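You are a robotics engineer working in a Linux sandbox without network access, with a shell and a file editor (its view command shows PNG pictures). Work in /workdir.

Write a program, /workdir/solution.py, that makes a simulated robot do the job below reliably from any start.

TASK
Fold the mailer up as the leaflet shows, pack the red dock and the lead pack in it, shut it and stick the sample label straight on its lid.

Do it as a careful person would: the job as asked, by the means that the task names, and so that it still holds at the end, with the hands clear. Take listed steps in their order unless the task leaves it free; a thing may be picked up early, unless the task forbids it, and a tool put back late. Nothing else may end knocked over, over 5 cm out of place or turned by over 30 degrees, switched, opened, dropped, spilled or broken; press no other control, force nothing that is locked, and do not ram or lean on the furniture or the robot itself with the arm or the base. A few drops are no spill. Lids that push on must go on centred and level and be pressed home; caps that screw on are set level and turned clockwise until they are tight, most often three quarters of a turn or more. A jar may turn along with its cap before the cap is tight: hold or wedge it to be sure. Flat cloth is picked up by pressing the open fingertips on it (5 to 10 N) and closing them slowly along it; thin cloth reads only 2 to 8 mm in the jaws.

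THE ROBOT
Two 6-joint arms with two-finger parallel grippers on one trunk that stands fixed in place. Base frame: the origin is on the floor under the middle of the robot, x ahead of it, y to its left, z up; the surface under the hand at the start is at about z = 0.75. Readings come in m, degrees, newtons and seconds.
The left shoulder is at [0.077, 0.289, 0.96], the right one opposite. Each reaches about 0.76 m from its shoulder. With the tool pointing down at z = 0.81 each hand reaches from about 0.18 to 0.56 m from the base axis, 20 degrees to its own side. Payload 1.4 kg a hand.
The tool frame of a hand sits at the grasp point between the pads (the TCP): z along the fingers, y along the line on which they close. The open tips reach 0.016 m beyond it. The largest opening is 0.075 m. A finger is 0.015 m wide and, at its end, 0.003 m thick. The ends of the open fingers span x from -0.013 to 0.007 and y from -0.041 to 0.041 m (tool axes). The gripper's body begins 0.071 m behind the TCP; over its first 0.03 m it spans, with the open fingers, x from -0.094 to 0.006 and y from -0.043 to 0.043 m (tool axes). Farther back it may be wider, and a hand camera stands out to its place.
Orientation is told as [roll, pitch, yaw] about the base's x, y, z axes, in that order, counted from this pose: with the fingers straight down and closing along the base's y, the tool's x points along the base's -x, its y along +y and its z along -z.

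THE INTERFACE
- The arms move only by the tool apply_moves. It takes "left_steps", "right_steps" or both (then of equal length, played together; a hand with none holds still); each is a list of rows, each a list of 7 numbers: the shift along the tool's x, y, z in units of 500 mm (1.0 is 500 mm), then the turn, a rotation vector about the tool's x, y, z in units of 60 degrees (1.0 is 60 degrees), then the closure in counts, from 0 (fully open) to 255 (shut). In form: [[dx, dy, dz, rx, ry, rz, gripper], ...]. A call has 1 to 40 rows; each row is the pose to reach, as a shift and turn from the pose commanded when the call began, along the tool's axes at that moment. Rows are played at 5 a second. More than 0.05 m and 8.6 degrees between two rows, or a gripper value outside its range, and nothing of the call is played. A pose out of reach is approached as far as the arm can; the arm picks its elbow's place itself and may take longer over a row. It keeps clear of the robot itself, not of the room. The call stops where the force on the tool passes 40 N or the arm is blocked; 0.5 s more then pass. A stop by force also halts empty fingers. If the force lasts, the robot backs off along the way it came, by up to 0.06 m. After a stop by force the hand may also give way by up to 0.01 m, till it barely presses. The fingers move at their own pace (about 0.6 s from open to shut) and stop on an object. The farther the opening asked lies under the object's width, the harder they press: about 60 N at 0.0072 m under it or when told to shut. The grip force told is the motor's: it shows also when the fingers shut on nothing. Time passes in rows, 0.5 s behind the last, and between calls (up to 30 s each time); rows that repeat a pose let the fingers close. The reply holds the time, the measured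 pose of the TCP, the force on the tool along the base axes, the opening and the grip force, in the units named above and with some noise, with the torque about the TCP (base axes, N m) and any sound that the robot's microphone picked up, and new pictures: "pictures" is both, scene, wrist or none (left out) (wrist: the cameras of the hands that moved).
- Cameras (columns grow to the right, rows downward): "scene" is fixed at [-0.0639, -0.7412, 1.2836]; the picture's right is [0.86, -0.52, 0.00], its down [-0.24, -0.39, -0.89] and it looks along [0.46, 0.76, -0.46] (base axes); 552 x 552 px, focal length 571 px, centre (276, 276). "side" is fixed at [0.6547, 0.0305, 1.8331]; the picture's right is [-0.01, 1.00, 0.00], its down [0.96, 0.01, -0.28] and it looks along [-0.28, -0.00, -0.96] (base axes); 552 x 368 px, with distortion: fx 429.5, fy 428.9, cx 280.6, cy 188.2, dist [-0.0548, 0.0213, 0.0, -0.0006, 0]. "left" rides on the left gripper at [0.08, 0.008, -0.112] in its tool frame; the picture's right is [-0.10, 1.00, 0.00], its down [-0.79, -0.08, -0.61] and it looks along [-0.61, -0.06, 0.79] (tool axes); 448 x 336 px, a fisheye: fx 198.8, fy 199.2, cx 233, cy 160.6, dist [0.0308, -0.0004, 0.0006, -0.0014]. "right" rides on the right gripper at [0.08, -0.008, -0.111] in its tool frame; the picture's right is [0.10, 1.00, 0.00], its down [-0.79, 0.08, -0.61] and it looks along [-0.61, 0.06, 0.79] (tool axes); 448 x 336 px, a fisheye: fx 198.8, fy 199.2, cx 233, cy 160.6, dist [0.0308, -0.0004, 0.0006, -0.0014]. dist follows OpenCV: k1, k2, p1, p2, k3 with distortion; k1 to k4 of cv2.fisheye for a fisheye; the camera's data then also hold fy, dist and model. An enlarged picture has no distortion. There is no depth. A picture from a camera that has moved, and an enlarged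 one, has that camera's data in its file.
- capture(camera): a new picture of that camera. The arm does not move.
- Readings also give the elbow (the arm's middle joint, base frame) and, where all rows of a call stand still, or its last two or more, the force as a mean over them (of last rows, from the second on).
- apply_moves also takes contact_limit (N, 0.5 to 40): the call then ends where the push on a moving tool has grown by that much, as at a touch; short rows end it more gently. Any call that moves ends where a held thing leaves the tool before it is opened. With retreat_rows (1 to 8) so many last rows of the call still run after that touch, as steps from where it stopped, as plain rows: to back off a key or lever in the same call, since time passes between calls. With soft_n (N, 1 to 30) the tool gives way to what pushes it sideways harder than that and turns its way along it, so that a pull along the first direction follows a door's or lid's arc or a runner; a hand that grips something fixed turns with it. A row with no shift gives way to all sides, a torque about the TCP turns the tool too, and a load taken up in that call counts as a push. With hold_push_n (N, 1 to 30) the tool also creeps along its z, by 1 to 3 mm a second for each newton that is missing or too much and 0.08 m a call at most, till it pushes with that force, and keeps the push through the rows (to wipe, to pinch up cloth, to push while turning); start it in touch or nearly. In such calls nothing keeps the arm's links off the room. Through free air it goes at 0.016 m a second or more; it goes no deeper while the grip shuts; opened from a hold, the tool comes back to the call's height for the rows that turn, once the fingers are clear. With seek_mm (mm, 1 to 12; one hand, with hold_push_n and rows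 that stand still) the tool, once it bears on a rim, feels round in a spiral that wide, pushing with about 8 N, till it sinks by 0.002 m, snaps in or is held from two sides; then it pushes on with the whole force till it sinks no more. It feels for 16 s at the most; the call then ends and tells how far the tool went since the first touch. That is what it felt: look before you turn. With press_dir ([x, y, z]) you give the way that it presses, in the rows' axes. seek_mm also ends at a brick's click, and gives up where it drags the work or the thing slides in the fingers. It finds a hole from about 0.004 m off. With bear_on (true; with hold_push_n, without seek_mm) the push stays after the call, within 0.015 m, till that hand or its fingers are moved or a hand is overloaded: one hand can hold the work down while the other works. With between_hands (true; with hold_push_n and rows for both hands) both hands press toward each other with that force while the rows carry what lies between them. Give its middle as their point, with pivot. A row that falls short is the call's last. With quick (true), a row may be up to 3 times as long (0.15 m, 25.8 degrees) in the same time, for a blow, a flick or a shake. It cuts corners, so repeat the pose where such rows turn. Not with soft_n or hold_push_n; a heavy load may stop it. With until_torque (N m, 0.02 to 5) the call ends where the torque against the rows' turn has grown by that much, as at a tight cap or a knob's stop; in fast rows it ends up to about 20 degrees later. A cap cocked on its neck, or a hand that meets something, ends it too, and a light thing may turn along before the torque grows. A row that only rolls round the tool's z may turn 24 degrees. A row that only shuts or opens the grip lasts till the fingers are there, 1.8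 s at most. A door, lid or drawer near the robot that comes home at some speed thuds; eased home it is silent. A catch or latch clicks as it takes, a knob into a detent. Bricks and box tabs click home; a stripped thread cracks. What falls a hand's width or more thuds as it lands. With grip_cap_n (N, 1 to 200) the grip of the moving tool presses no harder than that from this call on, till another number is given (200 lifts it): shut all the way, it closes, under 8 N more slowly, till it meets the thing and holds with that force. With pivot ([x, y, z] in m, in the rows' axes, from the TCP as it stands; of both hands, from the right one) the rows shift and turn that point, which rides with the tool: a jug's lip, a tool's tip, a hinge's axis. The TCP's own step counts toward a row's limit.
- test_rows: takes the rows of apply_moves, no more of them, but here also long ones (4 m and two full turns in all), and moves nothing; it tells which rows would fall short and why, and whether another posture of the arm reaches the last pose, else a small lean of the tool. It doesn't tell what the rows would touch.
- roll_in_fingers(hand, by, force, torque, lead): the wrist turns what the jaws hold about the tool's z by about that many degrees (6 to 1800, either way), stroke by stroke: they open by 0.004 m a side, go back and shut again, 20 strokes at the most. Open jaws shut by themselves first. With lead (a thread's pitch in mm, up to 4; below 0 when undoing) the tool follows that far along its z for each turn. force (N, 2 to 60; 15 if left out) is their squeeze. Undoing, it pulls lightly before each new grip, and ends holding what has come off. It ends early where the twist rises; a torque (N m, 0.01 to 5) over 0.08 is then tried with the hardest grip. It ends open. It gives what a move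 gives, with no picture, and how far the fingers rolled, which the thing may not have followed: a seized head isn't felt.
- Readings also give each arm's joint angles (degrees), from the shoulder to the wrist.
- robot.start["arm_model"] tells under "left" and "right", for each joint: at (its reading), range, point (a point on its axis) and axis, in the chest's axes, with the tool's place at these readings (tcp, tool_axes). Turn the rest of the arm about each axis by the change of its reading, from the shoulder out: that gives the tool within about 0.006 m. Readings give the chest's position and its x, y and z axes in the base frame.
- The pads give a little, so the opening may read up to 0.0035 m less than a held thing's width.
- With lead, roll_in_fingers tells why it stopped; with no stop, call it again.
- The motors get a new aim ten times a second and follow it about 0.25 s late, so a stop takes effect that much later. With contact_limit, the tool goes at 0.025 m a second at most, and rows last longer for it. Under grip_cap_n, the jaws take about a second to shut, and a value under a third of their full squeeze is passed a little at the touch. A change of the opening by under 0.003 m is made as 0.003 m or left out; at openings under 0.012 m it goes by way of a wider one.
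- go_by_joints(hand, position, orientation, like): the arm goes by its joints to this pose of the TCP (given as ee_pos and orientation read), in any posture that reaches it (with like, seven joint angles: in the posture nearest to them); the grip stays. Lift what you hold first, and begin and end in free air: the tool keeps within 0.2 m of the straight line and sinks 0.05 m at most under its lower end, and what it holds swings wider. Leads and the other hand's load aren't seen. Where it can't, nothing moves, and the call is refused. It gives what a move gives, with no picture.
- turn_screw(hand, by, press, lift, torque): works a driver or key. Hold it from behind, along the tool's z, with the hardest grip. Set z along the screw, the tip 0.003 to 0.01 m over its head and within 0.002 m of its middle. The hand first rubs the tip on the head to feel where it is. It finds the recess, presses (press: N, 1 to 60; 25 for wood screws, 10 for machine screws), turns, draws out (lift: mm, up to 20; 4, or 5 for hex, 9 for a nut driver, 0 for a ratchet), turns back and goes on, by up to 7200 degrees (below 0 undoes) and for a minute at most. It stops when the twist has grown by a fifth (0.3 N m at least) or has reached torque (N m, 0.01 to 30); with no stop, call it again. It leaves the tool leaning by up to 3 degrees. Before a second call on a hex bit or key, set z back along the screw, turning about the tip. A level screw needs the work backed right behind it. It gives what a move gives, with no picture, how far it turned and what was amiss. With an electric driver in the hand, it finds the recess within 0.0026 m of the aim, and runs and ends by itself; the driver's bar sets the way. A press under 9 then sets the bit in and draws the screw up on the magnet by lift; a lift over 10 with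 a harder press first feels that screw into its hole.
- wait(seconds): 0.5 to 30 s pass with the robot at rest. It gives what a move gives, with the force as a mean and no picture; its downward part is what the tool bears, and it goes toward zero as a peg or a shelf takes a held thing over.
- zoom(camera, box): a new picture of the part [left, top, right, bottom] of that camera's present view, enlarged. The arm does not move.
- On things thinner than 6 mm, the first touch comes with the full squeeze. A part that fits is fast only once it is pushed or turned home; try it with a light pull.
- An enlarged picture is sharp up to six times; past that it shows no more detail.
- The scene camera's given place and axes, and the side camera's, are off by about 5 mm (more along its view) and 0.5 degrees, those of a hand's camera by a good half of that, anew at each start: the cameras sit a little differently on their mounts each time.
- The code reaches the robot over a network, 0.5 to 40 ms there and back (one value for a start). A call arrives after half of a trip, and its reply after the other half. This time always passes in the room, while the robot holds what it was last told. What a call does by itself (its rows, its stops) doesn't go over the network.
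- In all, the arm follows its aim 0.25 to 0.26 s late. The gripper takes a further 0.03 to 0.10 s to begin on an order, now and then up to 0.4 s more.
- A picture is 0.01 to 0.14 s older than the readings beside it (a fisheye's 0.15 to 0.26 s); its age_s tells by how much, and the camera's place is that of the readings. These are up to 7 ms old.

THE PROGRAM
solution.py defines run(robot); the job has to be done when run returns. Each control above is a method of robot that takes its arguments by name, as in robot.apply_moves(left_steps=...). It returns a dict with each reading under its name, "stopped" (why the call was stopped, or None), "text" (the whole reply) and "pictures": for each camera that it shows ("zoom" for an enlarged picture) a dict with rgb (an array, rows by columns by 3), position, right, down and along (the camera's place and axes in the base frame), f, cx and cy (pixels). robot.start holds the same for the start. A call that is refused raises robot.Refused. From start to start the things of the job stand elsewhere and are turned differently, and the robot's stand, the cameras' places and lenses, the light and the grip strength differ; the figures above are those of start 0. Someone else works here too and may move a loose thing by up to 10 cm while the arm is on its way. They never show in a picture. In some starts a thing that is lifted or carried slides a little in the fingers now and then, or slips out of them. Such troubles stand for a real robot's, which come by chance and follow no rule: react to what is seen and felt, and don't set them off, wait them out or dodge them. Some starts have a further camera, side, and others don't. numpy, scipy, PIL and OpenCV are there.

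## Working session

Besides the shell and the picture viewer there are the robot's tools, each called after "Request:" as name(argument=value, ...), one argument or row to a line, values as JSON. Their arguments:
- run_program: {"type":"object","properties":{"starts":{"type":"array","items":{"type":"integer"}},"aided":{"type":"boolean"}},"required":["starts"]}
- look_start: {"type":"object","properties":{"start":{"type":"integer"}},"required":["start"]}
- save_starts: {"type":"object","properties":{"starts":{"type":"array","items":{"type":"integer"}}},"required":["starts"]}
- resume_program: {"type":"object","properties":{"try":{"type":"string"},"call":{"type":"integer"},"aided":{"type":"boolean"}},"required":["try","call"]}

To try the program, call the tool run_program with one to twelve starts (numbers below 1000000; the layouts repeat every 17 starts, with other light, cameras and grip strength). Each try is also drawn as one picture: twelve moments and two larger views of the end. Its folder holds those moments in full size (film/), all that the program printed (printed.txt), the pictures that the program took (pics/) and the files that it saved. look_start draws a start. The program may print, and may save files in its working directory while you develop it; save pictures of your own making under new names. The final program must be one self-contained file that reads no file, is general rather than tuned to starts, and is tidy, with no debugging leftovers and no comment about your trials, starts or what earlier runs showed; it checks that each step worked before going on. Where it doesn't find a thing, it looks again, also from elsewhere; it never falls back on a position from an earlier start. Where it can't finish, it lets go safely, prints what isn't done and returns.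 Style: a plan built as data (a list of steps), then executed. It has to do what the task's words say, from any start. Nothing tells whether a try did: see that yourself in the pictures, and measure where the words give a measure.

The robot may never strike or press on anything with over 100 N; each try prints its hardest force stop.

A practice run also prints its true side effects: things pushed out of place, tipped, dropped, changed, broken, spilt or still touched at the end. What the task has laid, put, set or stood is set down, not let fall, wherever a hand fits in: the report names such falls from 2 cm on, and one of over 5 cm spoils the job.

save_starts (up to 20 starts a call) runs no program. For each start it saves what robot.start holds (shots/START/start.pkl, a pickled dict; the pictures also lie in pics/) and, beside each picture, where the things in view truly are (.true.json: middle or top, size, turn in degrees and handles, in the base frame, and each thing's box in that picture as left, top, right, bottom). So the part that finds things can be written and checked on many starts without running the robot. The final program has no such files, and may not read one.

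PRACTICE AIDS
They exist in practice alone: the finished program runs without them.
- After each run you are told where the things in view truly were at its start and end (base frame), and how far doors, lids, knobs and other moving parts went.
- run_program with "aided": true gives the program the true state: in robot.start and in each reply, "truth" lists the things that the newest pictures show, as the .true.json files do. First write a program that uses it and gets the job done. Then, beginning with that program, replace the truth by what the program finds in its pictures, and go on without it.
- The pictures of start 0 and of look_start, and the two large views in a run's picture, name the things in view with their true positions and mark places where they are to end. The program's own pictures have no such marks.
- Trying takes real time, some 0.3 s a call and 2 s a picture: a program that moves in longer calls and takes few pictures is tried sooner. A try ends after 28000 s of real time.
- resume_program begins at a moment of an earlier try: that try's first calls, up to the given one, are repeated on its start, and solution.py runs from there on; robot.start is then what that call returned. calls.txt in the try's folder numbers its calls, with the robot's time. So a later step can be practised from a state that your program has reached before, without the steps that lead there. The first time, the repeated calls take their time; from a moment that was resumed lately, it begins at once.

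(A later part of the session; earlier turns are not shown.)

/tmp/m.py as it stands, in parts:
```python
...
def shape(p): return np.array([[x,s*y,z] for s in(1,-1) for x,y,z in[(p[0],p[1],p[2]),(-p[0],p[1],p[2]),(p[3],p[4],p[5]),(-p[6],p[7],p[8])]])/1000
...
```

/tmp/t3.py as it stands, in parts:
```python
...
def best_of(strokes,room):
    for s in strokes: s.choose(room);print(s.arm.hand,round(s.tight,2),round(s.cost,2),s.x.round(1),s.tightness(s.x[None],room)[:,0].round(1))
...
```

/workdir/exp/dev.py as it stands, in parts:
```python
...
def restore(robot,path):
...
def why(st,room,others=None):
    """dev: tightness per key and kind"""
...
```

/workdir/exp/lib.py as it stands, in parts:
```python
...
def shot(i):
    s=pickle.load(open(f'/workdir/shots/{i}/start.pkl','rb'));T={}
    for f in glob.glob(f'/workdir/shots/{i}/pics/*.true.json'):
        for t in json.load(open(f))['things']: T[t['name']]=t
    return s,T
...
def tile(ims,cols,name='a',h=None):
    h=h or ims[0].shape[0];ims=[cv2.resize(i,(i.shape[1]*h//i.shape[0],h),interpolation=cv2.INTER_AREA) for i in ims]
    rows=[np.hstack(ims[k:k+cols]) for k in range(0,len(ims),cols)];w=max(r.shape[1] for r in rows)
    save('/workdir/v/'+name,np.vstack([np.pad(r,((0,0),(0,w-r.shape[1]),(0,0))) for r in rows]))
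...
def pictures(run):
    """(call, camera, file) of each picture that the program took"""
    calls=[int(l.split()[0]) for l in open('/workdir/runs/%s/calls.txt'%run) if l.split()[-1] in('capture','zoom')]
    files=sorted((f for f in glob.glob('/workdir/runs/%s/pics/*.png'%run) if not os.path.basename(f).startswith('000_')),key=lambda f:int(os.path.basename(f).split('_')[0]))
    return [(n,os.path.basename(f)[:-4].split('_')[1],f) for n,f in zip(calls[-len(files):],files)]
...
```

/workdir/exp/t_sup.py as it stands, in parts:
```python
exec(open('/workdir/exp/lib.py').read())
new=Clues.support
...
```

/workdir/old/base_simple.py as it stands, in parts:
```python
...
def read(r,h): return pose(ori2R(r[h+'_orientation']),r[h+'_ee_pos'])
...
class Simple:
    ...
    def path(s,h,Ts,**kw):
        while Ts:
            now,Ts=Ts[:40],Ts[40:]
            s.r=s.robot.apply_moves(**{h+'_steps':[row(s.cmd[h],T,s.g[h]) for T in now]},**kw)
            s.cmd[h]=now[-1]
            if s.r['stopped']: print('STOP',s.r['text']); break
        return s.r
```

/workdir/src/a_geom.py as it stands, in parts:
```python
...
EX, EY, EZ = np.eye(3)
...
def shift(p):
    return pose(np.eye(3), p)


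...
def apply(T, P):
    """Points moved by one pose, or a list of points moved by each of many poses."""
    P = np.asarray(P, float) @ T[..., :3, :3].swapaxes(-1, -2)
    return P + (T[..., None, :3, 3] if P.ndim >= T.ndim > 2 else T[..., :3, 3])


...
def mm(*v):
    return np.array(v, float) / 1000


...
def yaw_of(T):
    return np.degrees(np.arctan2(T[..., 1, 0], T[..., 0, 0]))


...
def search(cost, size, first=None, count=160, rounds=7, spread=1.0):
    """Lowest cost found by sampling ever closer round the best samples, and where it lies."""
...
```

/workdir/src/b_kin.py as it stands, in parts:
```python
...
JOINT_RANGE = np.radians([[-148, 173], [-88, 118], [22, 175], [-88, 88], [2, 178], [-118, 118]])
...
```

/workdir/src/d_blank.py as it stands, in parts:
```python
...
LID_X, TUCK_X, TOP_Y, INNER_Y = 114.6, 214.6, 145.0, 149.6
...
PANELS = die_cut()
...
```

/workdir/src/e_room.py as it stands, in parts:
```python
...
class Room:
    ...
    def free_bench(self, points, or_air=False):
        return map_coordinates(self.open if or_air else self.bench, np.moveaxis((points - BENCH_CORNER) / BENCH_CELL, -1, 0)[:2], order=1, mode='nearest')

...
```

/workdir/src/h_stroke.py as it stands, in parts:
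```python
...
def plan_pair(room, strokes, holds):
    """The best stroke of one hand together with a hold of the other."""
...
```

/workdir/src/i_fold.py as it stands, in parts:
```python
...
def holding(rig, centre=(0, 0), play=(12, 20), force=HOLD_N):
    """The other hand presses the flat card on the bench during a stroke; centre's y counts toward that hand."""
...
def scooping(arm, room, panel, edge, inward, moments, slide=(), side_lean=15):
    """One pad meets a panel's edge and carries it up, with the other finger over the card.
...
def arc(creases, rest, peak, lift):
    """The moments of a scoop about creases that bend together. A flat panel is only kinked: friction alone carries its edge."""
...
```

View /workdir/v/a.png

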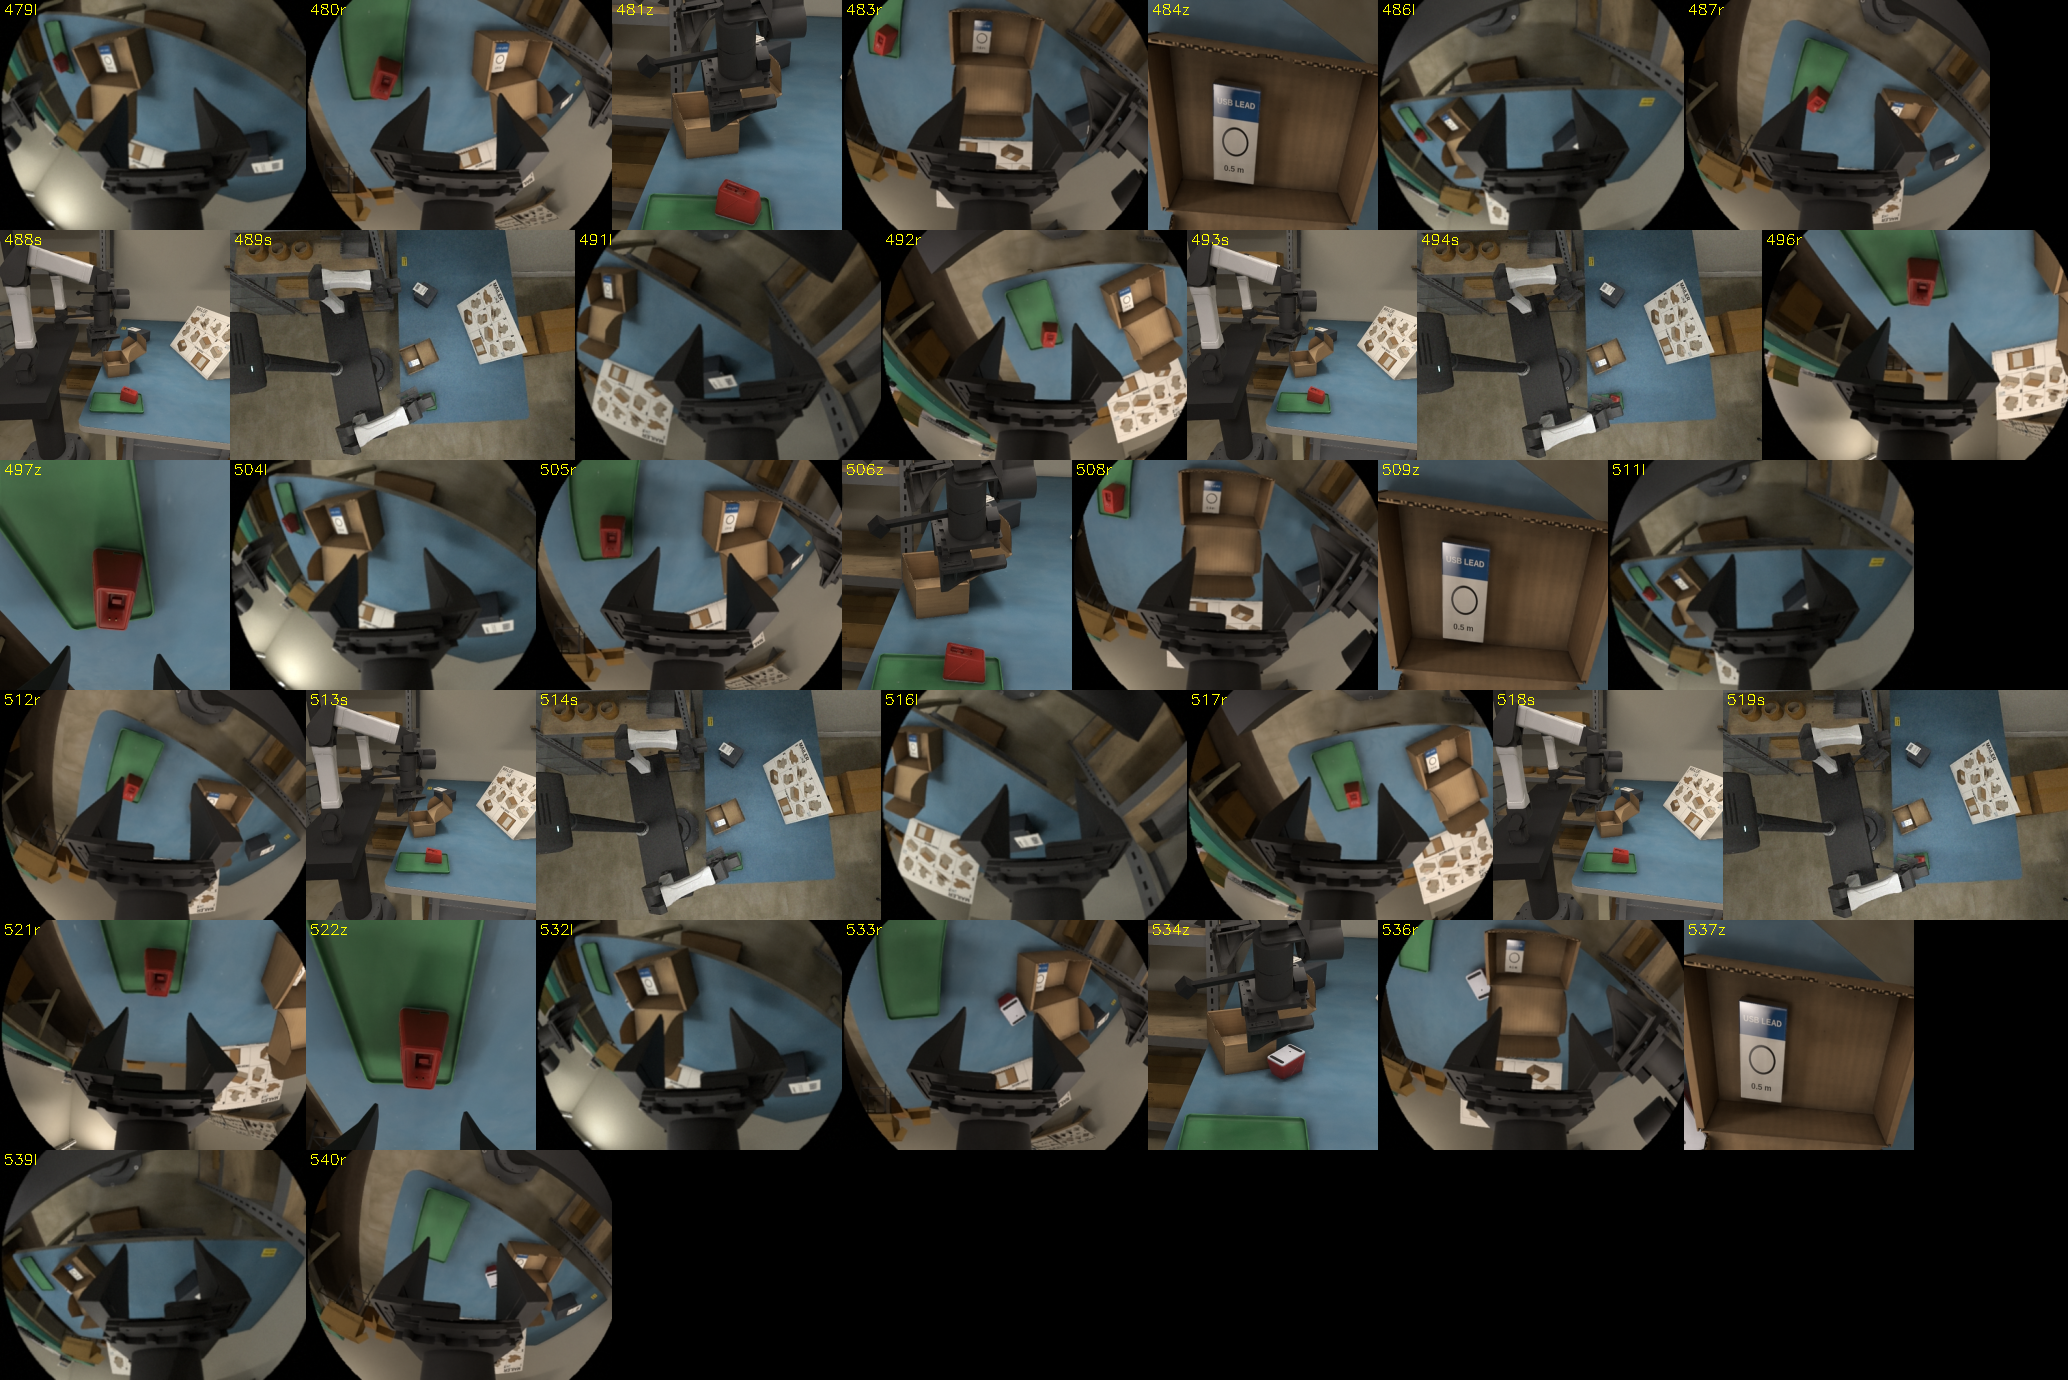

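```bash
cd /workdir && python3 - <<'E'
import glob,re,os
n=0
for d in sorted(glob.glob('runs/*'),key=lambda d:int(os.path.basename(d).split('_')[0])):
    f=d+'/log.txt'
    if not os.path.exists(f): continue
    L=open(f).read().split('\n');out=[];slip=False
    for l in L:
        if l.startswith('## pack'): out.append('|'+l[12:])
        elif l.startswith('   load'): out.append('/'.join(l.split()[1:]))
        elif 'left the tool' in l and out and out[-1]!='END': out.append('LEFT(%s)'%re.search(r'row (\d+)',l)[1])
        elif 'not in the hand' in l: slip=True;out.append('X')
        elif l.startswith('## ') and out and out[-1]!='END': out.append('END')
    if out: n+=1
    if slip: print(d[5:],' '.join(out)[:260])
print(n)
E
grep -h "left the tool" runs/11*/log.txt | cut -c1-200 | sed 's/[0-9]\+/N/g' | sort | uniq -c | sort -rn | head -3
```

```text
106_start137 |pack LEFT(8) 25.2/0.1 X |pack 35.0/13.1 35.0/12.9 |dock 40.4/23.8 40.4/23.5 END
110_start142 |pack 35.2/8.8 35.2/8.5 |pack 37.3/12.3 37.3/12.9 |pack 36.8/11.9 36.1/8.2 |pack LEFT(8) 26.9/0.2 X |dock 41.2/23.8 41.2/24.1 |pack END
114_start156 |pack 35.3/11.3 35.3/10.5 |dock LEFT(8) 30.2/0.0 X |dock 39.8/25.5 39.8/25.7 END
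114_start159 |pack 35.2/12.0 35.2/11.4 |dock LEFT(7) 30.4/0.1 X |dock 39.6/24.1 39.6/24.2 END
117_start152 |pack LEFT(8) 27.4/0.1 X |pack 35.2/12.4 35.2/12.4 |dock 38.5/22.1 37.7/22.1 END
117_start181 |pack 35.2/11.8 35.2/12.1 |dock 40.0/21.5 40.0/21.9 |dock 30.1/0.1 X |dock 37.1/21.8 33.3/26.6 END
127_start200 41.6/20.9 |dock 23.1/0.0 X |dock 39.4/26.1 39.4/25.5 39.5/20.8 |dock |dock 39.9/26.0 39.8/25.3
121
      4    ! N stopped in row N (right hand): the held thing left the tool; the commanded pose is now the measured one
      4    ! N stopped in row N (left hand): the held thing left the tool; the commanded pose is now the measured one
```

```bash
cd /workdir && cat > /tmp/l220.py <<'E'
exec(open('/workdir/exp/lib.py').read())
P=pictures('128_start220')
print(' '.join('%d%s'%(n,c[0:2]) for n,c,f in P if n<200))
ims=[]
for n,c,f in P:
    if c in('scene','side') and n<250:
        im=np.ascontiguousarray(cv2.imread(f)[...,::-1]);im=cv2.resize(im,(im.shape[1]*330//im.shape[0],330),interpolation=cv2.INTER_AREA);cv2.putText(im,'%d%s'%(n,c[0]),(3,14),0,0.5,(255,255,0));ims.append(im)
print(len(ims))
E
python3 /tmp/l220.py; for d in runs/1[0-2]*; do s=${d#*start}; if [ $((s%17)) = 16 ] && [ -f $d/log.txt ]; then echo $d; grep -E '^##|^== |place |plan |TROUBLE' $d/log.txt | head -16 | cut -c1-70 | tr '\n' '|'; echo; fi; done
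```

```text
2sc 3si 5le 7le 8zo 10le 12le 14le 16le 18ri 19zo 21ri 22zo 24sc 25si 27le 28ri 29sc 30si 32le 33ri 34sc 35si 37le 43sc 44si 46le 48le 49zo 51le 52zo 54le 55zo 57le 58zo 60le 61zo 63ri 64zo 66ri 67zo 69ri 70zo 72ri 73zo 75sc 76si 78le 79ri 80sc 81si 83le 84ri 85sc 86si 88le 98le 99ri 100zo 102le 114le 115ri 116zo 118le 124le 125ri 126zo 128le 129ri 130sc 131si 133le 134ri 135sc 136si 138le 146le 147ri 148zo 150le 151ri 152sc 153si 155le 156ri 157sc 158si 160le 166le 167ri 168zo 170le 171ri 172sc 173si 175le 176ri 177sc 178si 180le 185le 186ri 187zo 189le 190ri 191sc 192si 194le 195ri 196sc 197si 199le
32
runs/108_start67
## find the blank|TROUBLE a move fell short: out of reach|## find the blank|TROUBLE no way for the right hand to [0.22 0.33 0.8 ]|## find the blank|TROUBLE a move fell short: out of reach|
runs/109_start67
## find the blank|## push the blank within reach|   plan left 0.13 [-1.3 -2. ]|## find the blank|## raise the front wall|   plan right 0 0.27 [ 1.   0.8  0.4 -0.  -1.1] 0.23 [-0.7  1.  -0.4  |== @105 t136 q0.59/1 front=6 M 307 286 35|## raise the front wall|   plan right 0 0.1 [ 1.5  0.7 -0.5 -0.1 -0.5] 0.17 [-0.3  1.  -0.4  0|== @123 t165 q0.62/1 front=31 M 307 286 35|## raise the front wall|   plan right 0 0.26 [ 1.2  0.9 -0.4 -0.2 -0.2] 0.21 [-0.5  0.9 -0.3  |== @139 t192 q0.63/1 front=50 M 306 287 35|## set the front wall upright|   plan right 0 0.29 [ 0.3 -0.1  0.3  0.4 -0.3 -0.3  0.2] 0.37 [-0.2  |== @156 t230 q0.66/1 front=87 FEL=-5 FER=-6 M 306 287 35|
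runs/110_start101
## find the blank|## push the blank within reach|   plan left 0.11 [-1.1 -2.2]|## find the blank|## raise the front wall|   plan right 0 0.42 [ 0.9  0.5 -0.3 -0.6 -1.2] 0.33 [-0.6  0.9 -0.4  |== @106 t144 q0.59/1 front=5 M 310 284 36|## raise the front wall|   plan right 0 0.17 [ 1.1  0.6 -0.7  0.2 -0.7] 0.26 [-0.3  0.9 -0.2  |== @126 t174 q0.58/1 front=32 M 310 285 36|## raise the front wall|   plan right 0 0.19 [ 1.2  0.6 -0.6  0.  -0.4] 0.15 [-0.7  0.8 -0.3  |== @144 t203 q0.60/1 front=50 M 309 285 36|## set the front wall upright|   plan right 0 0.15 [-0.1 -0.2  0.2 -0.2 -0.6  0.  -0.2] 0.16 [-0.4  |== @161 t243 q0.60/1 front=86 M 310 285 36|
runs/110_start84
## find the blank|## push the blank within reach|   plan left 0.13 [-1.2 -2. ]|## find the blank|## raise the front wall|   plan right 0 0.33 [ 1.   0.5  0.5 -0.  -1.8] 0.17 [-0.4  1.3 -0.4  |== @102 t147 q0.55/1 front=11 M 304 284 35|## raise the front wall|   plan right 0 0.27 [ 1.6  0.6 -0.3 -0.3 -0.7] 0.16 [-0.5  0.9 -0.4  |TROUBLE the right hand lost its way|== @120 t178 q0.54/1 front=38 M 304 284 35|## set the front wall upright|   plan right 0 0.0 [ 0.2 -0.5  0.7 -0.5 -0.6  0.7 -0.5] 0.0 [ 0.1  0.|== @137 t218 q0.59/1 front=86 M 303 285 35|## lift a wing|   place 40.7 41.8 3.35 [0.297 0.338] 28|
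runs/114_start118
## find the blank|## push the blank within reach|   plan left 0.12 [-1.3 -2. ]|## find the blank|## raise the front wall|   plan right 3 1.28 [ 2.1  0.2  0.1  0.3 -1.8] 0.08 [-0.3  0.9 -0.1  |   plan left 1 0.0 [0. 0. 0. 0. 0.] 0.14 [-1.1 -3.8  0.9 -2.1 -2.1]|TROUBLE a move fell short: stopped in row 8 (right hand): the arm was |== @100 t139 q0.53/1 WR=0(4?) M 282 262 34|## raise the front wall|   plan right 1 2.0 [ 3.5  0.6  0.8  0.6 -3.2] 0.03 [-0.5  0.4 -0.8 -0|   plan left 0 0.0 [0. 0. 0. 0. 0.] 0.0 [ 2.3 -0.7 -1.  -0.6 -0.5]|== @115 t164 q0.52/1 WL=8(11) WR=0(13?) M 272 259 32|## raise the front wall|   plan right 0 2.81 [ 3.8  0.6  1.7 -0.6 -3.1] 0.0 [-0.5  0.1 -1.1  0|   plan left 0 0.0 [0. 0. 0. 0. 0.] 0.0 [-0.4 -1.9  1.  -1.1 -0.9]|
runs/114_start135
## find the blank|## push the blank within reach|   plan left 0.16 [-1.3 -2.1]|## find the blank|## raise the front wall|   plan right 3 1.31 [ 2.   0.2  0.   0.4 -1.9] 0.05 [-0.4  0.5 -0.6  |   plan left 0 0.0 [0. 0. 0. 0. 0.] 0.36 [ 2.9 -1.  -1.2 -2.3 -1.6]|TROUBLE a move fell short: stopped in row 8 (right hand): the arm was |== @100 t134 q0.57/1  M 304 279 35|## raise the front wall|   plan right 1 0.54 [ 2.9  1.2  0.1  0.  -2.4] 0.13 [-1.   0.9 -0.5  |== @118 t161 q0.58/1 front=36 M 304 280 36|## set the front wall upright|   plan right 0 0.17 [ 0.2 -0.6  0.5 -0.1 -0.3 -0.1  0.2] 0.26 [-0.3  |== @136 t202 q0.64/1 front=87 FEL=-5 FER=-6 M 303 280 36|## lift a wing|
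runs/117_start152
## find the blank|## push the blank within reach|   plan left 0.15 [-1.3 -2. ]|## find the blank|## raise the front wall|   plan right 1 0.55 [ 2.1  1.7 -1.8  0.5 -1.6] 0.0 [-0.9  0.9 -0.5  0|TROUBLE a move fell short: stopped in row 2 (right hand): the arm was |== @105 t132 q0.58/1  M 308 288 37|## raise the front wall|   plan right 1 0.59 [ 2.4  1.7 -2.   0.3 -1.6] 0.04 [-0.6  1.2 -0.6 -|== @124 t159 q0.61/1 front=30 M 308 288 37|## raise the front wall|   plan right 0 0.2 [ 1.3  0.8 -0.5  0.1 -0.4] 0.18 [-0.4  0.9 -0.3  0|== @141 t185 q0.61/1 front=51 M 309 288 37|## set the front wall upright|   plan right 0 0.19 [ 0.4 -0.1  0.3  0.2  0.2 -0.4 -0.5] 0.24 [-0.2  |
runs/117_start169
## find the blank|## push the blank within reach|   plan left 0.13 [-1.3 -2.1]|## find the blank|TROUBLE the pictures of the blank do not agree|## find the blank|## raise the front wall|   plan right 1 0.53 [ 2.2  1.9 -1.8 -0.1 -1.9] 0.03 [-0.7  0.9 -0.5  |== @140 t180 q0.57/1 front=8 M 304 286 36|## raise the front wall|   plan right 0 0.26 [ 1.7  0.3 -0.6  0.  -0.4] 0.11 [-0.2  1.1 -0.3  |== @160 t210 q0.57/1 front=31 M 304 287 36|## raise the front wall|   plan right 0 0.0 [ 1.2  0.6 -0.7  0.  -0.7] 0.0 [-0.9  1.1 -0.4 -0.|== @174 t235 q0.58/1 front=47 M 304 287 36|## set the front wall upright|
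runs/120_start186
## find the blank|## push the blank within reach|   plan left 0.14 [-1.2 -2.1]|## find the blank|## raise the front wall|   plan right 0 0.36 [ 2.3  1.2  0.2  1.4 -2.2] 0.21 [-0.6  1.2 -0.   |TROUBLE the right hand lost its way|== @105 t138 q0.62/1 front=45 M 304 288 35|## set the front wall upright|   plan right 0 0.0 [ 0.3 -0.2  0.3  0.1 -0.4 -0.1  0.1] 0.03 [-0.1  0|== @122 t176 q0.64/1 front=87 FEL=-6 FER=-6 M 304 289 35|## lift a wing|   place 47.4 41.0 3.35 [0.274 0.314] 22|   place 262.7 1980.5 3.24 [0.408 0.176] -46|   plan right 0.02 [1.6]|== @134 t207 q0.66/1 front=86 FEL=-6 FER=-6 M 270 315 23|
```

View /workdir/runs/128_start220/film.png

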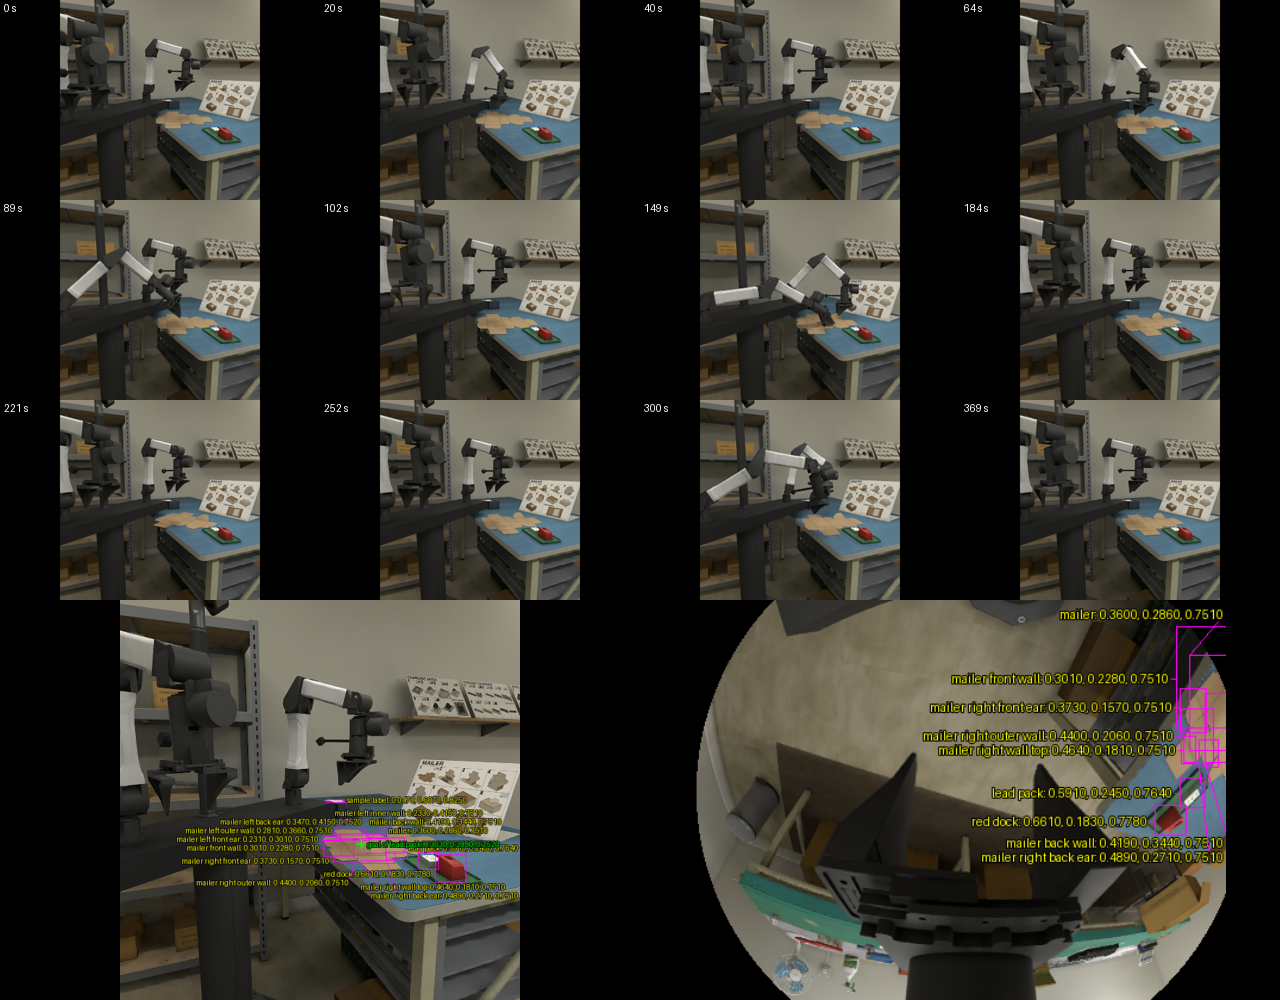

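```bash
cd /workdir && cat > /tmp/l220.py <<'E'
exec(open('/workdir/exp/lib.py').read())
P=pictures('128_start220')
ims=[]
for n,c,f in P:
    if c=='side' and n in(3,44,131,153,173,192) or n in (88,98,102,114,118,124,138,146,160,180):
        im=np.ascontiguousarray(cv2.imread(f)[...,::-1]);im=cv2.resize(im,(im.shape[1]*330//im.shape[0],330),interpolation=cv2.INTER_AREA);cv2.putText(im,'%d%s'%(n,c[0]),(3,14),0,0.5,(255,255,0));ims.append(im)
tile(ims,4)
E
rm -f v/a.png; python3 /tmp/l220.py; sed -n 136,184p src/i_fold.py; sed -n 374,391p src/i_fold.py;  sed -n '86,247p' runs/128_start220/calls.txt | grep -v 'capture\|zoom' | sed 's/ s apply_moves//' | tr '\n' '|'
```

```text
             lift * min(1, (a - rest) / 26)) for a in angles]


def kinked_wings(rig):
    """The arms on whose side the wing has a kink, else both."""
    return [arm for arm in rig.arms.values() if rig.room.folds['wing ' + arm.hand] > 2.8] or list(rig.arms.values())


def wing_strokes(arm, room, peak=70):
    wing = 'wing ' + arm.hand
    return scooping(arm, room, wing, mm(174, arm.s * 128.1, 0), -arm.s * EY, arc([wing], room.folds[wing], peak, 1.7), [mm(3, 0, 0)])


def scoop_wing(rig, arms):
    perform(rig, [stroke for arm in arms for stroke in wing_strokes(arm, rig.room)], holding(rig, (155, 15)))


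def raise_front(rig, peak=90):
    """A flat edge needs an upright pad. Where that is out of reach, a wing is lifted first, as a handle to move the blank by."""
    room = rig.room
    moments = arc(['front'], room.folds['front'], peak, 2.8)
    side_lean = 15 if room.folds['front'] > 2.8 else 4 if 3 <= room.tried['raise the front wall'] < 7 else 7
    strokes = [stroke for arm in rig.arms.values()
               for stroke in scooping(arm, room, 'front', mm(-LID_X, arm.s * 36, 0), EX, moments, [mm(0, 8, 0)], side_lean)]
    try:
        perform(rig, strokes, holding(rig, (12, 0)))
    except NoRoom:
        scoop_wing(rig, kinked_wings(rig))


def lift_wing(rig):
    """Lifts the wing on the side that has more room for raising the back wall."""
    room, choices = rig.room, []
    if room.wing_arm:
        return scoop_wing(rig, [rig.arms[room.wing_arm]])
    for arm in kinked_wings(rig):
        later = copy.copy(room)
        later.folds = {**room.folds, 'wing ' + arm.hand: 36}
        strokes = back_strokes(arm, later)
        M, lowest, staying = best_place(later, strokes, best_of(strokes, later).tight, [wing_strokes(arm, later)])
        better = lowest + 2 + 3 * room.carried < staying and room.carried < 2
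        choices.append((lowest + 2 if better else staying, better, M, arm))
    _, better, M, arm = min(choices, key=lambda choice: choice[0])
    if better:
        carry(rig, M)
    else:
        room.wing_arm = arm.hand
        scoop_wing(rig, [arm])

def shove_blank(rig):
    """A pad pushes a blank that lies out of one hand's reach toward that hand, by the end of a flap. Then it has to be found anew."""
    room, arm, strokes = rig.room, nearest_arm(rig, rig.room.M), []
    inward = -arm.s * EY
    moves = shift(np.arange(0.03, 0.15, 0.005)[:, None] * (inward + 0.15 * EX))
    move = moves[(unease(room, np.c_[(room.M @ moves)[:, :2, 3], yaw_of(room.M @ moves)]) + 200 * from_shoulders(room.M @ moves)).argmin()]
    for camera in (EX, -EX):
        axes = pointing(0.06 * inward - EZ, camera)

        def at(outside, height, **more):
            return key(mm(18, arm.s * (211.6 + outside), height), axes, SCOOP_GAP, finger=-np.sign(axes[:, 1] @ inward), half=PAD, **more)
        parts = ([at(8, 45), at(8, 8, step=0.012)], [at(8, 0, push=-2 * EZ, step=0.002, feel=[EZ])],
                 [at(0, 0, push=2.5 * (inward - EZ), moved=D, step=0.004) for D in (np.eye(4), move)], [at(8, 0, moved=move), at(8, 45, moved=move)])
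        strokes.append(Stroke(arm, room.M, parts, ([8 * inward, 15 * EZ], ()), ('bench',)))
    play_alone(rig, best_of(strokes, room))
    log('   shoved', move[:2, 3], tstr(rig.reply))  # DEV
    room.M = None

87 115.3|89 116.1|90 117.5|91 119.4|92 120.7|93 122.0|94 123.1|95 124.1|96 126.0|97 131.6|101 141.3|103 142.1|104 143.4|105 145.3|106 147.4|107 148.7|108 149.9|109 150.8|110 151.5|111 152.2|112 154.5|113 162.1|117 169.4|119 170.2|120 172.4|121 173.5|122 174.6|123 179.7|127 184.0|132 186.8|137 203.3|139 204.1|140 204.8|141 207.9|142 210.2|143 210.9|144 211.6|145 216.2|149 220.8|154 223.6|159 235.2|161 235.9|162 238.1|163 240.2|164 242.3|165 247.3|169 251.6|174 254.4|179 267.4|181 268.2|182 270.1|183 271.0|184 275.6|188 280.0|193 282.7|198 294.5|202 300.0|206 305.5|210 311.3|214 316.9|218 323.3|222 330.1|226 336.9|230 343.4|234 349.9|238 356.7|242 364.0|246 366.1|247 369.5|
```

View /workdir/v/a.png

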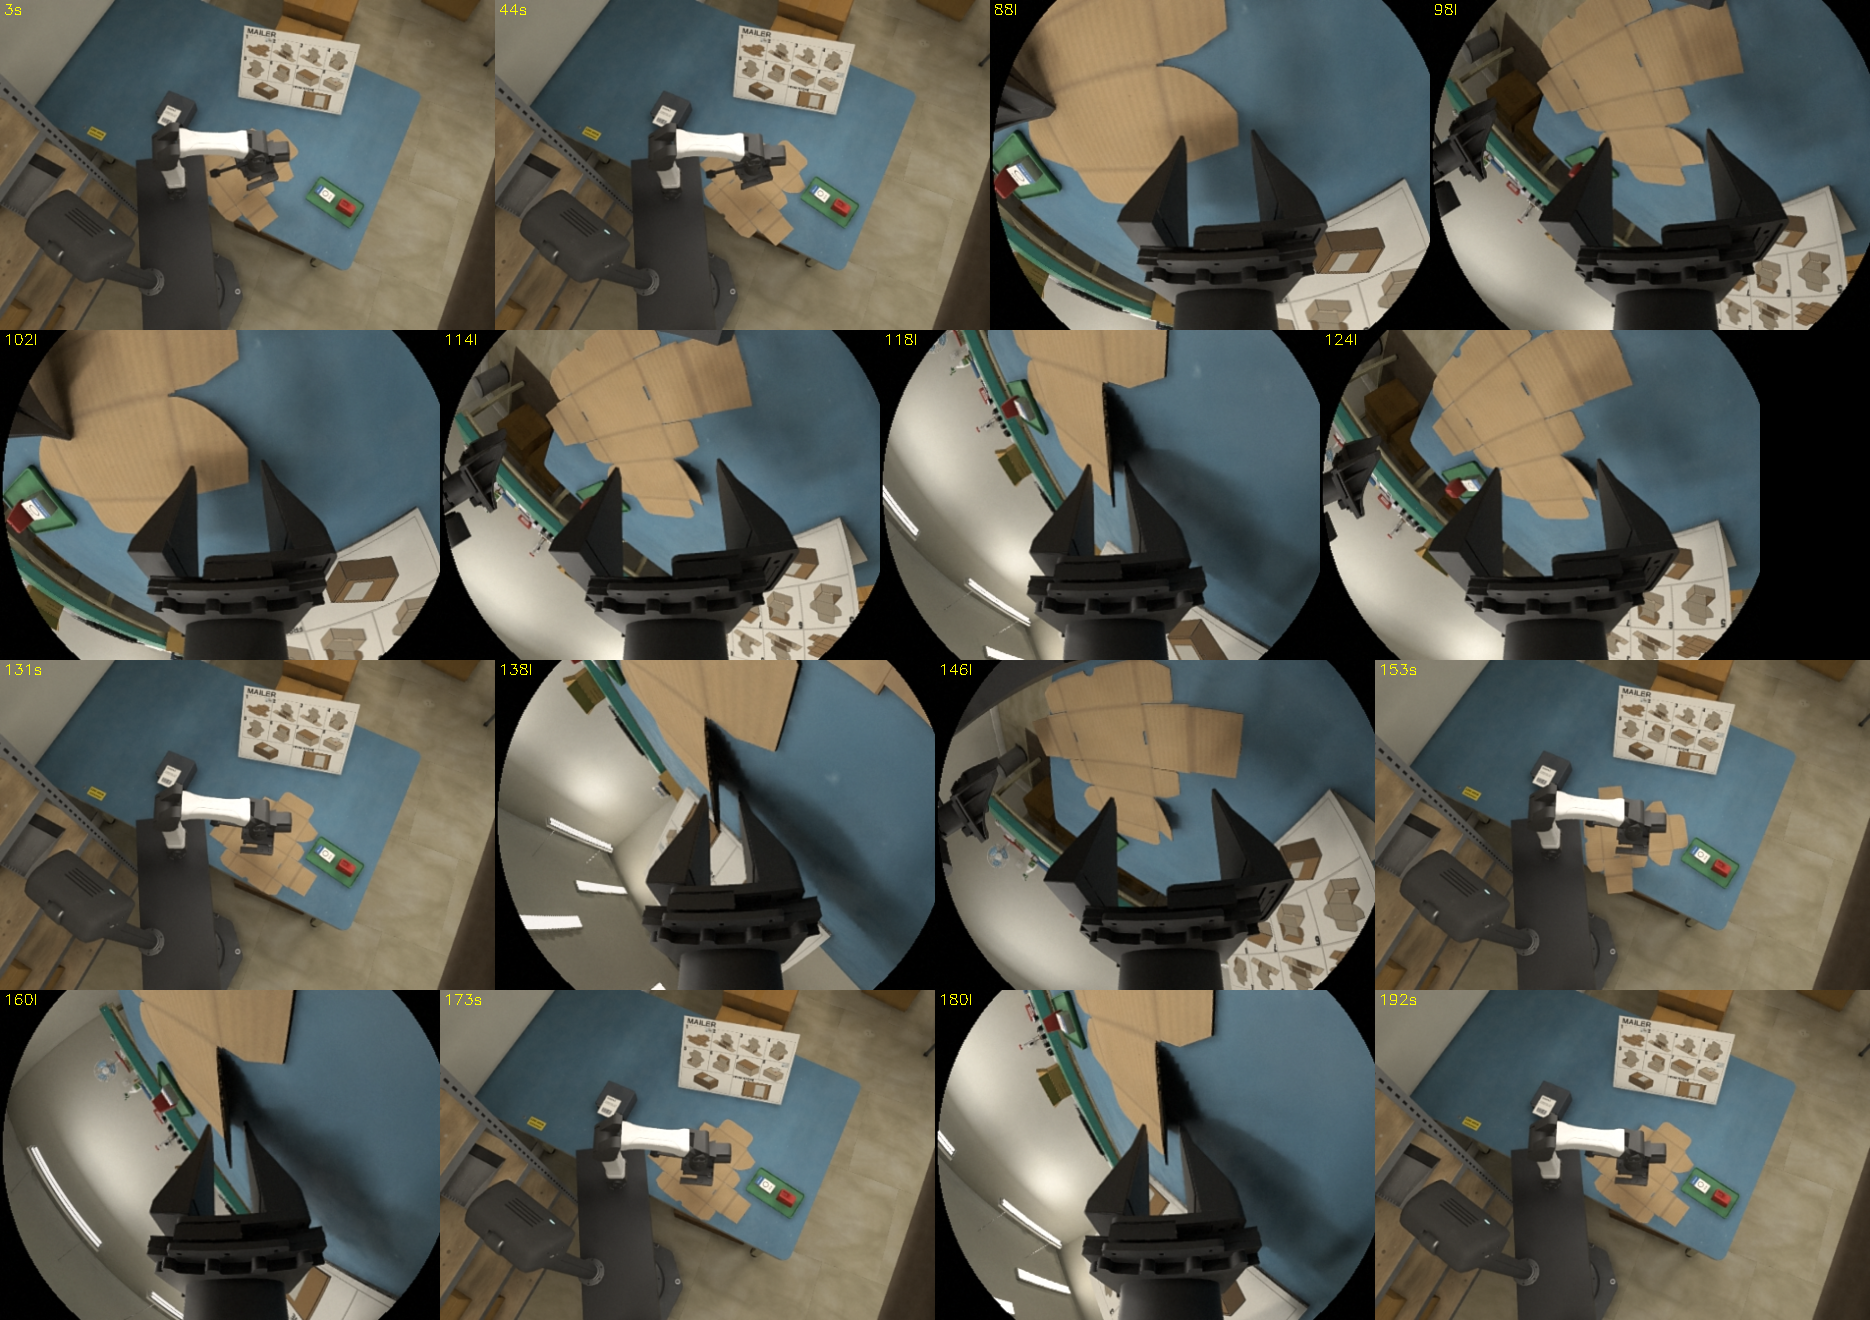

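```bash
cd /workdir && cat > /tmp/f16.py <<'E'
exec(open('/workdir/exp/lib.py').read())
log=print
class R: start=shot(3)[0];Refused=Exception
def first_state(run):
    A=pickle.load(open('/workdir/runs/%s/auto.pkl'%run,'rb'))
    for n in sorted(A):
        r=pickle.loads(A[n])[4]
        if r['tried']['push the blank within reach'] and r['M'] is not None: return n
S={}
for run in ['114_start118','114_start135','117_start152','117_start169','120_start186']:
    S[run]=n=first_state(run);rig=restore(R,'%s@%d'%(run,n))[0];room=rig.room
    print(run,n,room.M[:2,3],yaw_of(room.M).round(),np.degrees(rig.right.offset).round(1))
    for y in(36,48,60):
        st=best_of(scooping(rig.right, room, 'front', mm(-LID_X, -y, 0), EX, arc(['front'],0,90,2.8), [mm(0, 8, 0)], 7),room)
        print('  ',y,round(st.tight,2),st.x.round(1))
        if y==36 and run=='114_start118': why(st,room)
print(S,PANELS['front'][3]*1e3)
E
time python3 /tmp/f16.py; grep -n "LIMITS\|def joint_margin" -A2 src/b_kin.py | head -20; sed -n '/^def ik/,/^def /p' src/b_kin.py
```

```text
114_start118 77 [0.307 0.286] 36.0 [ 2.  -1.6  0.4 -3.2  0.5 -2.4]
   36 0.46 [ 2.3 -0.  -0.8 -0.5 -1.2]
why right [ 2.3 -0.  -0.8 -0.5 -1.2]
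  key 10 room 0.0  strain 0.5 [ 70.  74.  30.  67.  82. -55.] other 0.0
  key 11 room 0.0  strain 0.5 [ 70.  73.  30.  67.  83. -55.] other 0.0
  key 12 room 0.4 ball15@[-143.   25.   99.] strain 0.0  other 0.0
   48 0.81 [ 2.3  1.  -0.1 -0.3 -2.1]
   60 0.63 [ 1.4  0.7  0.2  0.5 -1.6]
114_start135 78 [0.308 0.286] 36.0 [ 2.  -1.4  0.1 -3.2  0.7 -2.5]
   36 0.25 [ 2.3  0.9 -0.5  0.2 -1.9]
   48 0.83 [ 2.   1.   0.7 -0.5 -2.3]
   60 0.55 [ 1.6  0.8 -0.2 -0.2 -1.9]
117_start152 75 [0.306 0.286] 35.0 [ 2.  -1.9  0.8 -3.4  0.8 -2.4]
   36 0.37 [ 2.5  0.4 -0.1 -0.3 -1.4]
   48 1.17 [ 1.7  1.   0.7 -0.3 -2. ]
   60 0.59 [ 1.7  1.   0.7  0.1 -2.1]
117_start169 113 [0.304 0.287] 36.0 [ 2.1 -1.5  0.5 -3.3  0.9 -2.2]
   36 0.34 [ 2.2  2.2 -0.4 -0.4 -1.8]
   48 1.19 [ 1.9  0.8 -0.  -1.6 -2.2]
   60 0.59 [ 2.   0.9  0.2 -0.2 -2.1]
120_start186 75 [0.304 0.288] 35.0 [ 2.  -1.4  0.2 -3.2  0.8 -2.5]
   36 0.47 [ 2.7  1.   0.   0.6 -1.1]
   48 1.03 [ 2.6  1.1  1.9  0.8 -2. ]
   60 0.66 [ 2.1  0.5  0.3  0.5 -1.8]
{'114_start118': 77, '114_start135': 78, '117_start152': 75, '117_start169': 113, '120_start186': 75} [[-103.975    2.847    0.8  ]
 [-107.529    8.426    0.8  ]
 [-114.6     11.       0.8  ]
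 [-114.6     78.4      0.8  ]
 [ -51.      78.4      0.8  ]
 [ -51.     -78.4      0.8  ]
 [-114.6    -78.4      0.8  ]
 [-114.6    -11.       0.8  ]
 [-107.529   -8.426    0.8  ]
 [-103.975   -2.847    0.8  ]]
54:def joint_margin(q):
55-    """Degrees left to the nearest joint stop."""
56-    return np.degrees(np.minimum(q - JOINT_RANGE[:, 0], JOINT_RANGE[:, 1] - q).min(-1))
def ik(hand, T):
    """Joint angles for poses of the hand; out of reach, the elbow passes its range."""
    s, x, z = SIDE[hand], T[..., :3, 0], T[..., :3, 2]
    wrist = T[..., :3, 3] - 0.045 * x - 0.1823 * z - [0.06, 0.3 * s, 0.96]
    heading = np.arctan2(wrist[..., 1], wrist[..., 0])
    ahead = np.stack([np.cos(heading), np.sin(heading), 0 * heading], -1)
    pitch = np.arctan2((z * ahead).sum(-1), z[..., 2]) % (2 * np.pi)
    x0 = ahead * np.cos(pitch)[..., None] - EZ * np.sin(pitch)[..., None]
    r, h = norm(wrist[..., :2]) - 0.02 - 0.074 * np.sin(pitch), wrist[..., 2] - 0.074 * np.cos(pitch)
    upper, fore = 0.264, np.hypot(0.06, 0.245)
    c = (r * r + h * h - upper ** 2 - fore ** 2) / (2 * upper * fore)
    bend = np.arccos(np.clip(c, -1, 1)) - np.maximum(c - 1, 0)
    q2, q3 = np.arctan2(r, h) - np.arctan2(fore * np.sin(bend), upper + fore * np.cos(bend)), bend + np.arctan2(0.06, 0.245)
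    return np.stack([-s * heading, q2, q3, pitch - q2 - q3, np.arccos(np.clip(-s * np.cross(ahead, z)[..., 2], -1, 1)),
                     np.arctan2(-s * (x * np.cross(z, x0)).sum(-1), (x * x0).sum(-1))], -1)


def joint_margin(q):
real	0m3.558s
user	0m3.709s
sys	0m0.036s
```

```bash
cd /workdir && cat > /tmp/f16.py <<'E'
exec(open('/workdir/exp/lib.py').read())
log=print
class R: start=shot(3)[0];Refused=Exception
S={'114_start118': 77, '114_start135': 78, '117_start152': 75, '117_start169': 113, '120_start186': 75}
for run,n in S.items():
    rig=restore(R,'%s@%d'%(run,n))[0];room=rig.room
    for d in(0,8,-8):
        M0=room.M;room.M=M0@shift(mm(0,d,0))
        strokes=[stroke for arm in rig.arms.values() for stroke in scooping(arm, room, 'front', mm(-LID_X, arm.s * 36, 0), EX, arc(['front'],0,90,2.8), [mm(0, 8, 0)], 7)]
        print(run,d,[round(float(room.free_bench(apply(room.M,[mm(-LID_X,y,0)]))[0])*1e3) for y in(-60,-48,-36,-24,24,36)],end='')
        st,h=plan_pair(room,strokes,holding(rig,(12,0)))
        if st.tight>0.8: why(st,room)
        room.M=M0
print(np.degrees(JOINT_RANGE).T)
E
time python3 /tmp/f16.py | cut -c1-170
```

```text
114_start118 0 [-20, -11, 4, 15, 25, 23]   plan right 0 0.26 [ 2.3  0.8 -0.1  0.  -2. ] 0.21 [-0.7  0.9 -0.5  0.7  0.3]
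114_start118 8 [-14, -2, 12, 20, 24, 25]   plan right 0 0.49 [ 2.7  0.7 -0.8 -0.9 -2.3] 0.07 [-0.8  0.8 -0.5  0.5  0.1]
114_start118 -8 [-27, -17, -8, 9, 26, 25]   plan right 3 0.95 [ 2.4  0.3  0.3 -0.8 -2.4] 0.0 [-1.1  0.9 -0.7 -0.1  0.3]
why right [ 2.4  0.3  0.3 -0.8 -2.4]
  key 0 room 0.9 ball15@[-166.   12.  136.] strain 0.0  other 0.0
  key 1 room 0.6 ball15@[-155.   20.  101.] strain 0.0  other 0.0
  key 2 room 0.6 ball15@[-155.   20.   93.] strain 0.0  other 0.0
  key 12 room 0.7 ball15@[-156.   21.   96.] strain 0.0  other 0.0
  key 13 room 0.9 ball15@[-165.   14.  128.] strain 0.0  other 0.0
114_start135 0 [-13, 0, 13, 20, 29, 28]   plan right 0 0.25 [ 2.2  0.7 -0.  -0.5 -2.2] 0.11 [-0.8  0.9 -0.4  0.3  0.4]
114_start135 8 [-6, 10, 18, 21, 28, 26]   plan right 0 0.43 [ 2.7  0.7 -0.2 -0.4 -2.4] 0.14 [-0.8  0.8 -0.5  0.6  0.3]
114_start135 -8 [-19, -10, 7, 16, 27, 29]   plan right 0 0.33 [ 1.9  0.3 -0.6 -0.2 -1.6] 0.23 [-0.5  1.2 -0.5  0.3  0.4]
117_start152 0 [-21, -11, 4, 15, 24, 22]   plan right 0 0.36 [ 2.   0.6 -0.4  0.2 -2.3] 0.0 [-0.6  1.4 -0.1  0.7 -0. ]
117_start152 8 [-14, -3, 12, 19, 23, 24]   plan right 1 0.51 [ 2.5  0.9 -0.4 -0.4 -2.3] 0.0 [-0.4  1.3 -0.3  1.   0.1]
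117_start152 -8 [-27, -18, -8, 9, 25, 23]   plan right 3 0.99 [ 2.7  0.4  0.9  0.3 -2.6] 0.0 [-0.9  0.7 -0.7  0.   0.2]
why right [ 2.7  0.4  0.9  0.3 -2.6]
  key 0 room 1.0 ball15@[-166.   10.  137.] strain 0.0  other 0.0
  key 1 room 0.7 ball15@[-155.   19.  102.] strain 0.0  other 0.0
  key 2 room 0.7 ball15@[-155.   19.   94.] strain 0.0  other 0.0
  key 12 room 0.7 ball15@[-156.   18.   98.] strain 0.0  other 0.0
  key 13 room 0.9 ball15@[-164.   11.  130.] strain 0.0  other 0.0
117_start169 0 [-19, -10, 7, 16, 23, 23]   plan right 0 0.36 [ 2.2  0.8  0.  -0.  -2. ] 0.12 [-0.8  1.  -0.5  0.3  0.1]
117_start169 8 [-13, 0, 13, 20, 21, 23]   plan right 0 0.48 [ 2.6  1.1  0.2 -0.7 -2.6] 0.0 [-1.   1.  -0.6  0.5 -0.2]
117_start169 -8 [-25, -16, -6, 10, 24, 22]   plan right 3 1.08 [ 2.9  0.1  1.  -0.9 -2.8] 0.0 [-0.4  1.  -0.3  0.3 -0.3]
why right [ 2.9  0.1  1.  -0.9 -2.8]
  key 0 room 1.1 ball15@[-166.    9.  137.] strain 0.0  other 0.0
  key 1 room 0.8 ball15@[-155.   18.  102.] strain 0.0  other 0.0
  key 2 room 0.8 ball15@[-155.   18.   94.] strain 0.0  other 0.0
  key 12 room 0.8 ball15@[-155.   19.   97.] strain 0.0  other 0.0
  key 13 room 1.0 ball15@[-163.   12.  129.] strain 0.0  other 0.0
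120_start186 0 [-18, -9, 8, 17, 24, 24]   plan right 0 0.36 [ 2.3  1.   0.1  0.1 -2.2] 0.06 [-0.7  1.  -0.5  0.2  0.3]
120_start186 8 [-12, 3, 15, 21, 22, 24]   plan right 1 0.54 [ 2.9  1.   0.1  0.2 -2.3] 0.26 [-0.7  1.1 -0.3 -0.2  0.3]
120_start186 -8 [-24, -15, -3, 12, 25, 23]   plan right 3 1.1 [ 2.7  0.6  0.  -0.3 -2.7] 0.15 [-0.3  0.8 -0.3  0.5 -0. ]
why right [ 2.7  0.6  0.  -0.3 -2.7]
  key 0 room 1.1 ball15@[-166.    9.  137.] strain 0.0  other 0.0
  key 1 room 0.8 ball15@[-155.   19.  102.] strain 0.0  other 0.0
  key 2 room 0.8 ball15@[-155.   19.   94.] strain 0.0  other 0.0
  key 12 room 0.9 ball15@[-157.   18.   97.] strain 0.0  other 0.0
  key 13 room 1.1 ball15@[-166.   10.  129.] strain 0.0  other 0.0
[[-148.  -88.   22.  -88.    2. -118.]
 [ 173.  118.  175.   88.  178.  118.]]
real	0m12.412s
user	0m12.511s
sys	0m0.064s
```

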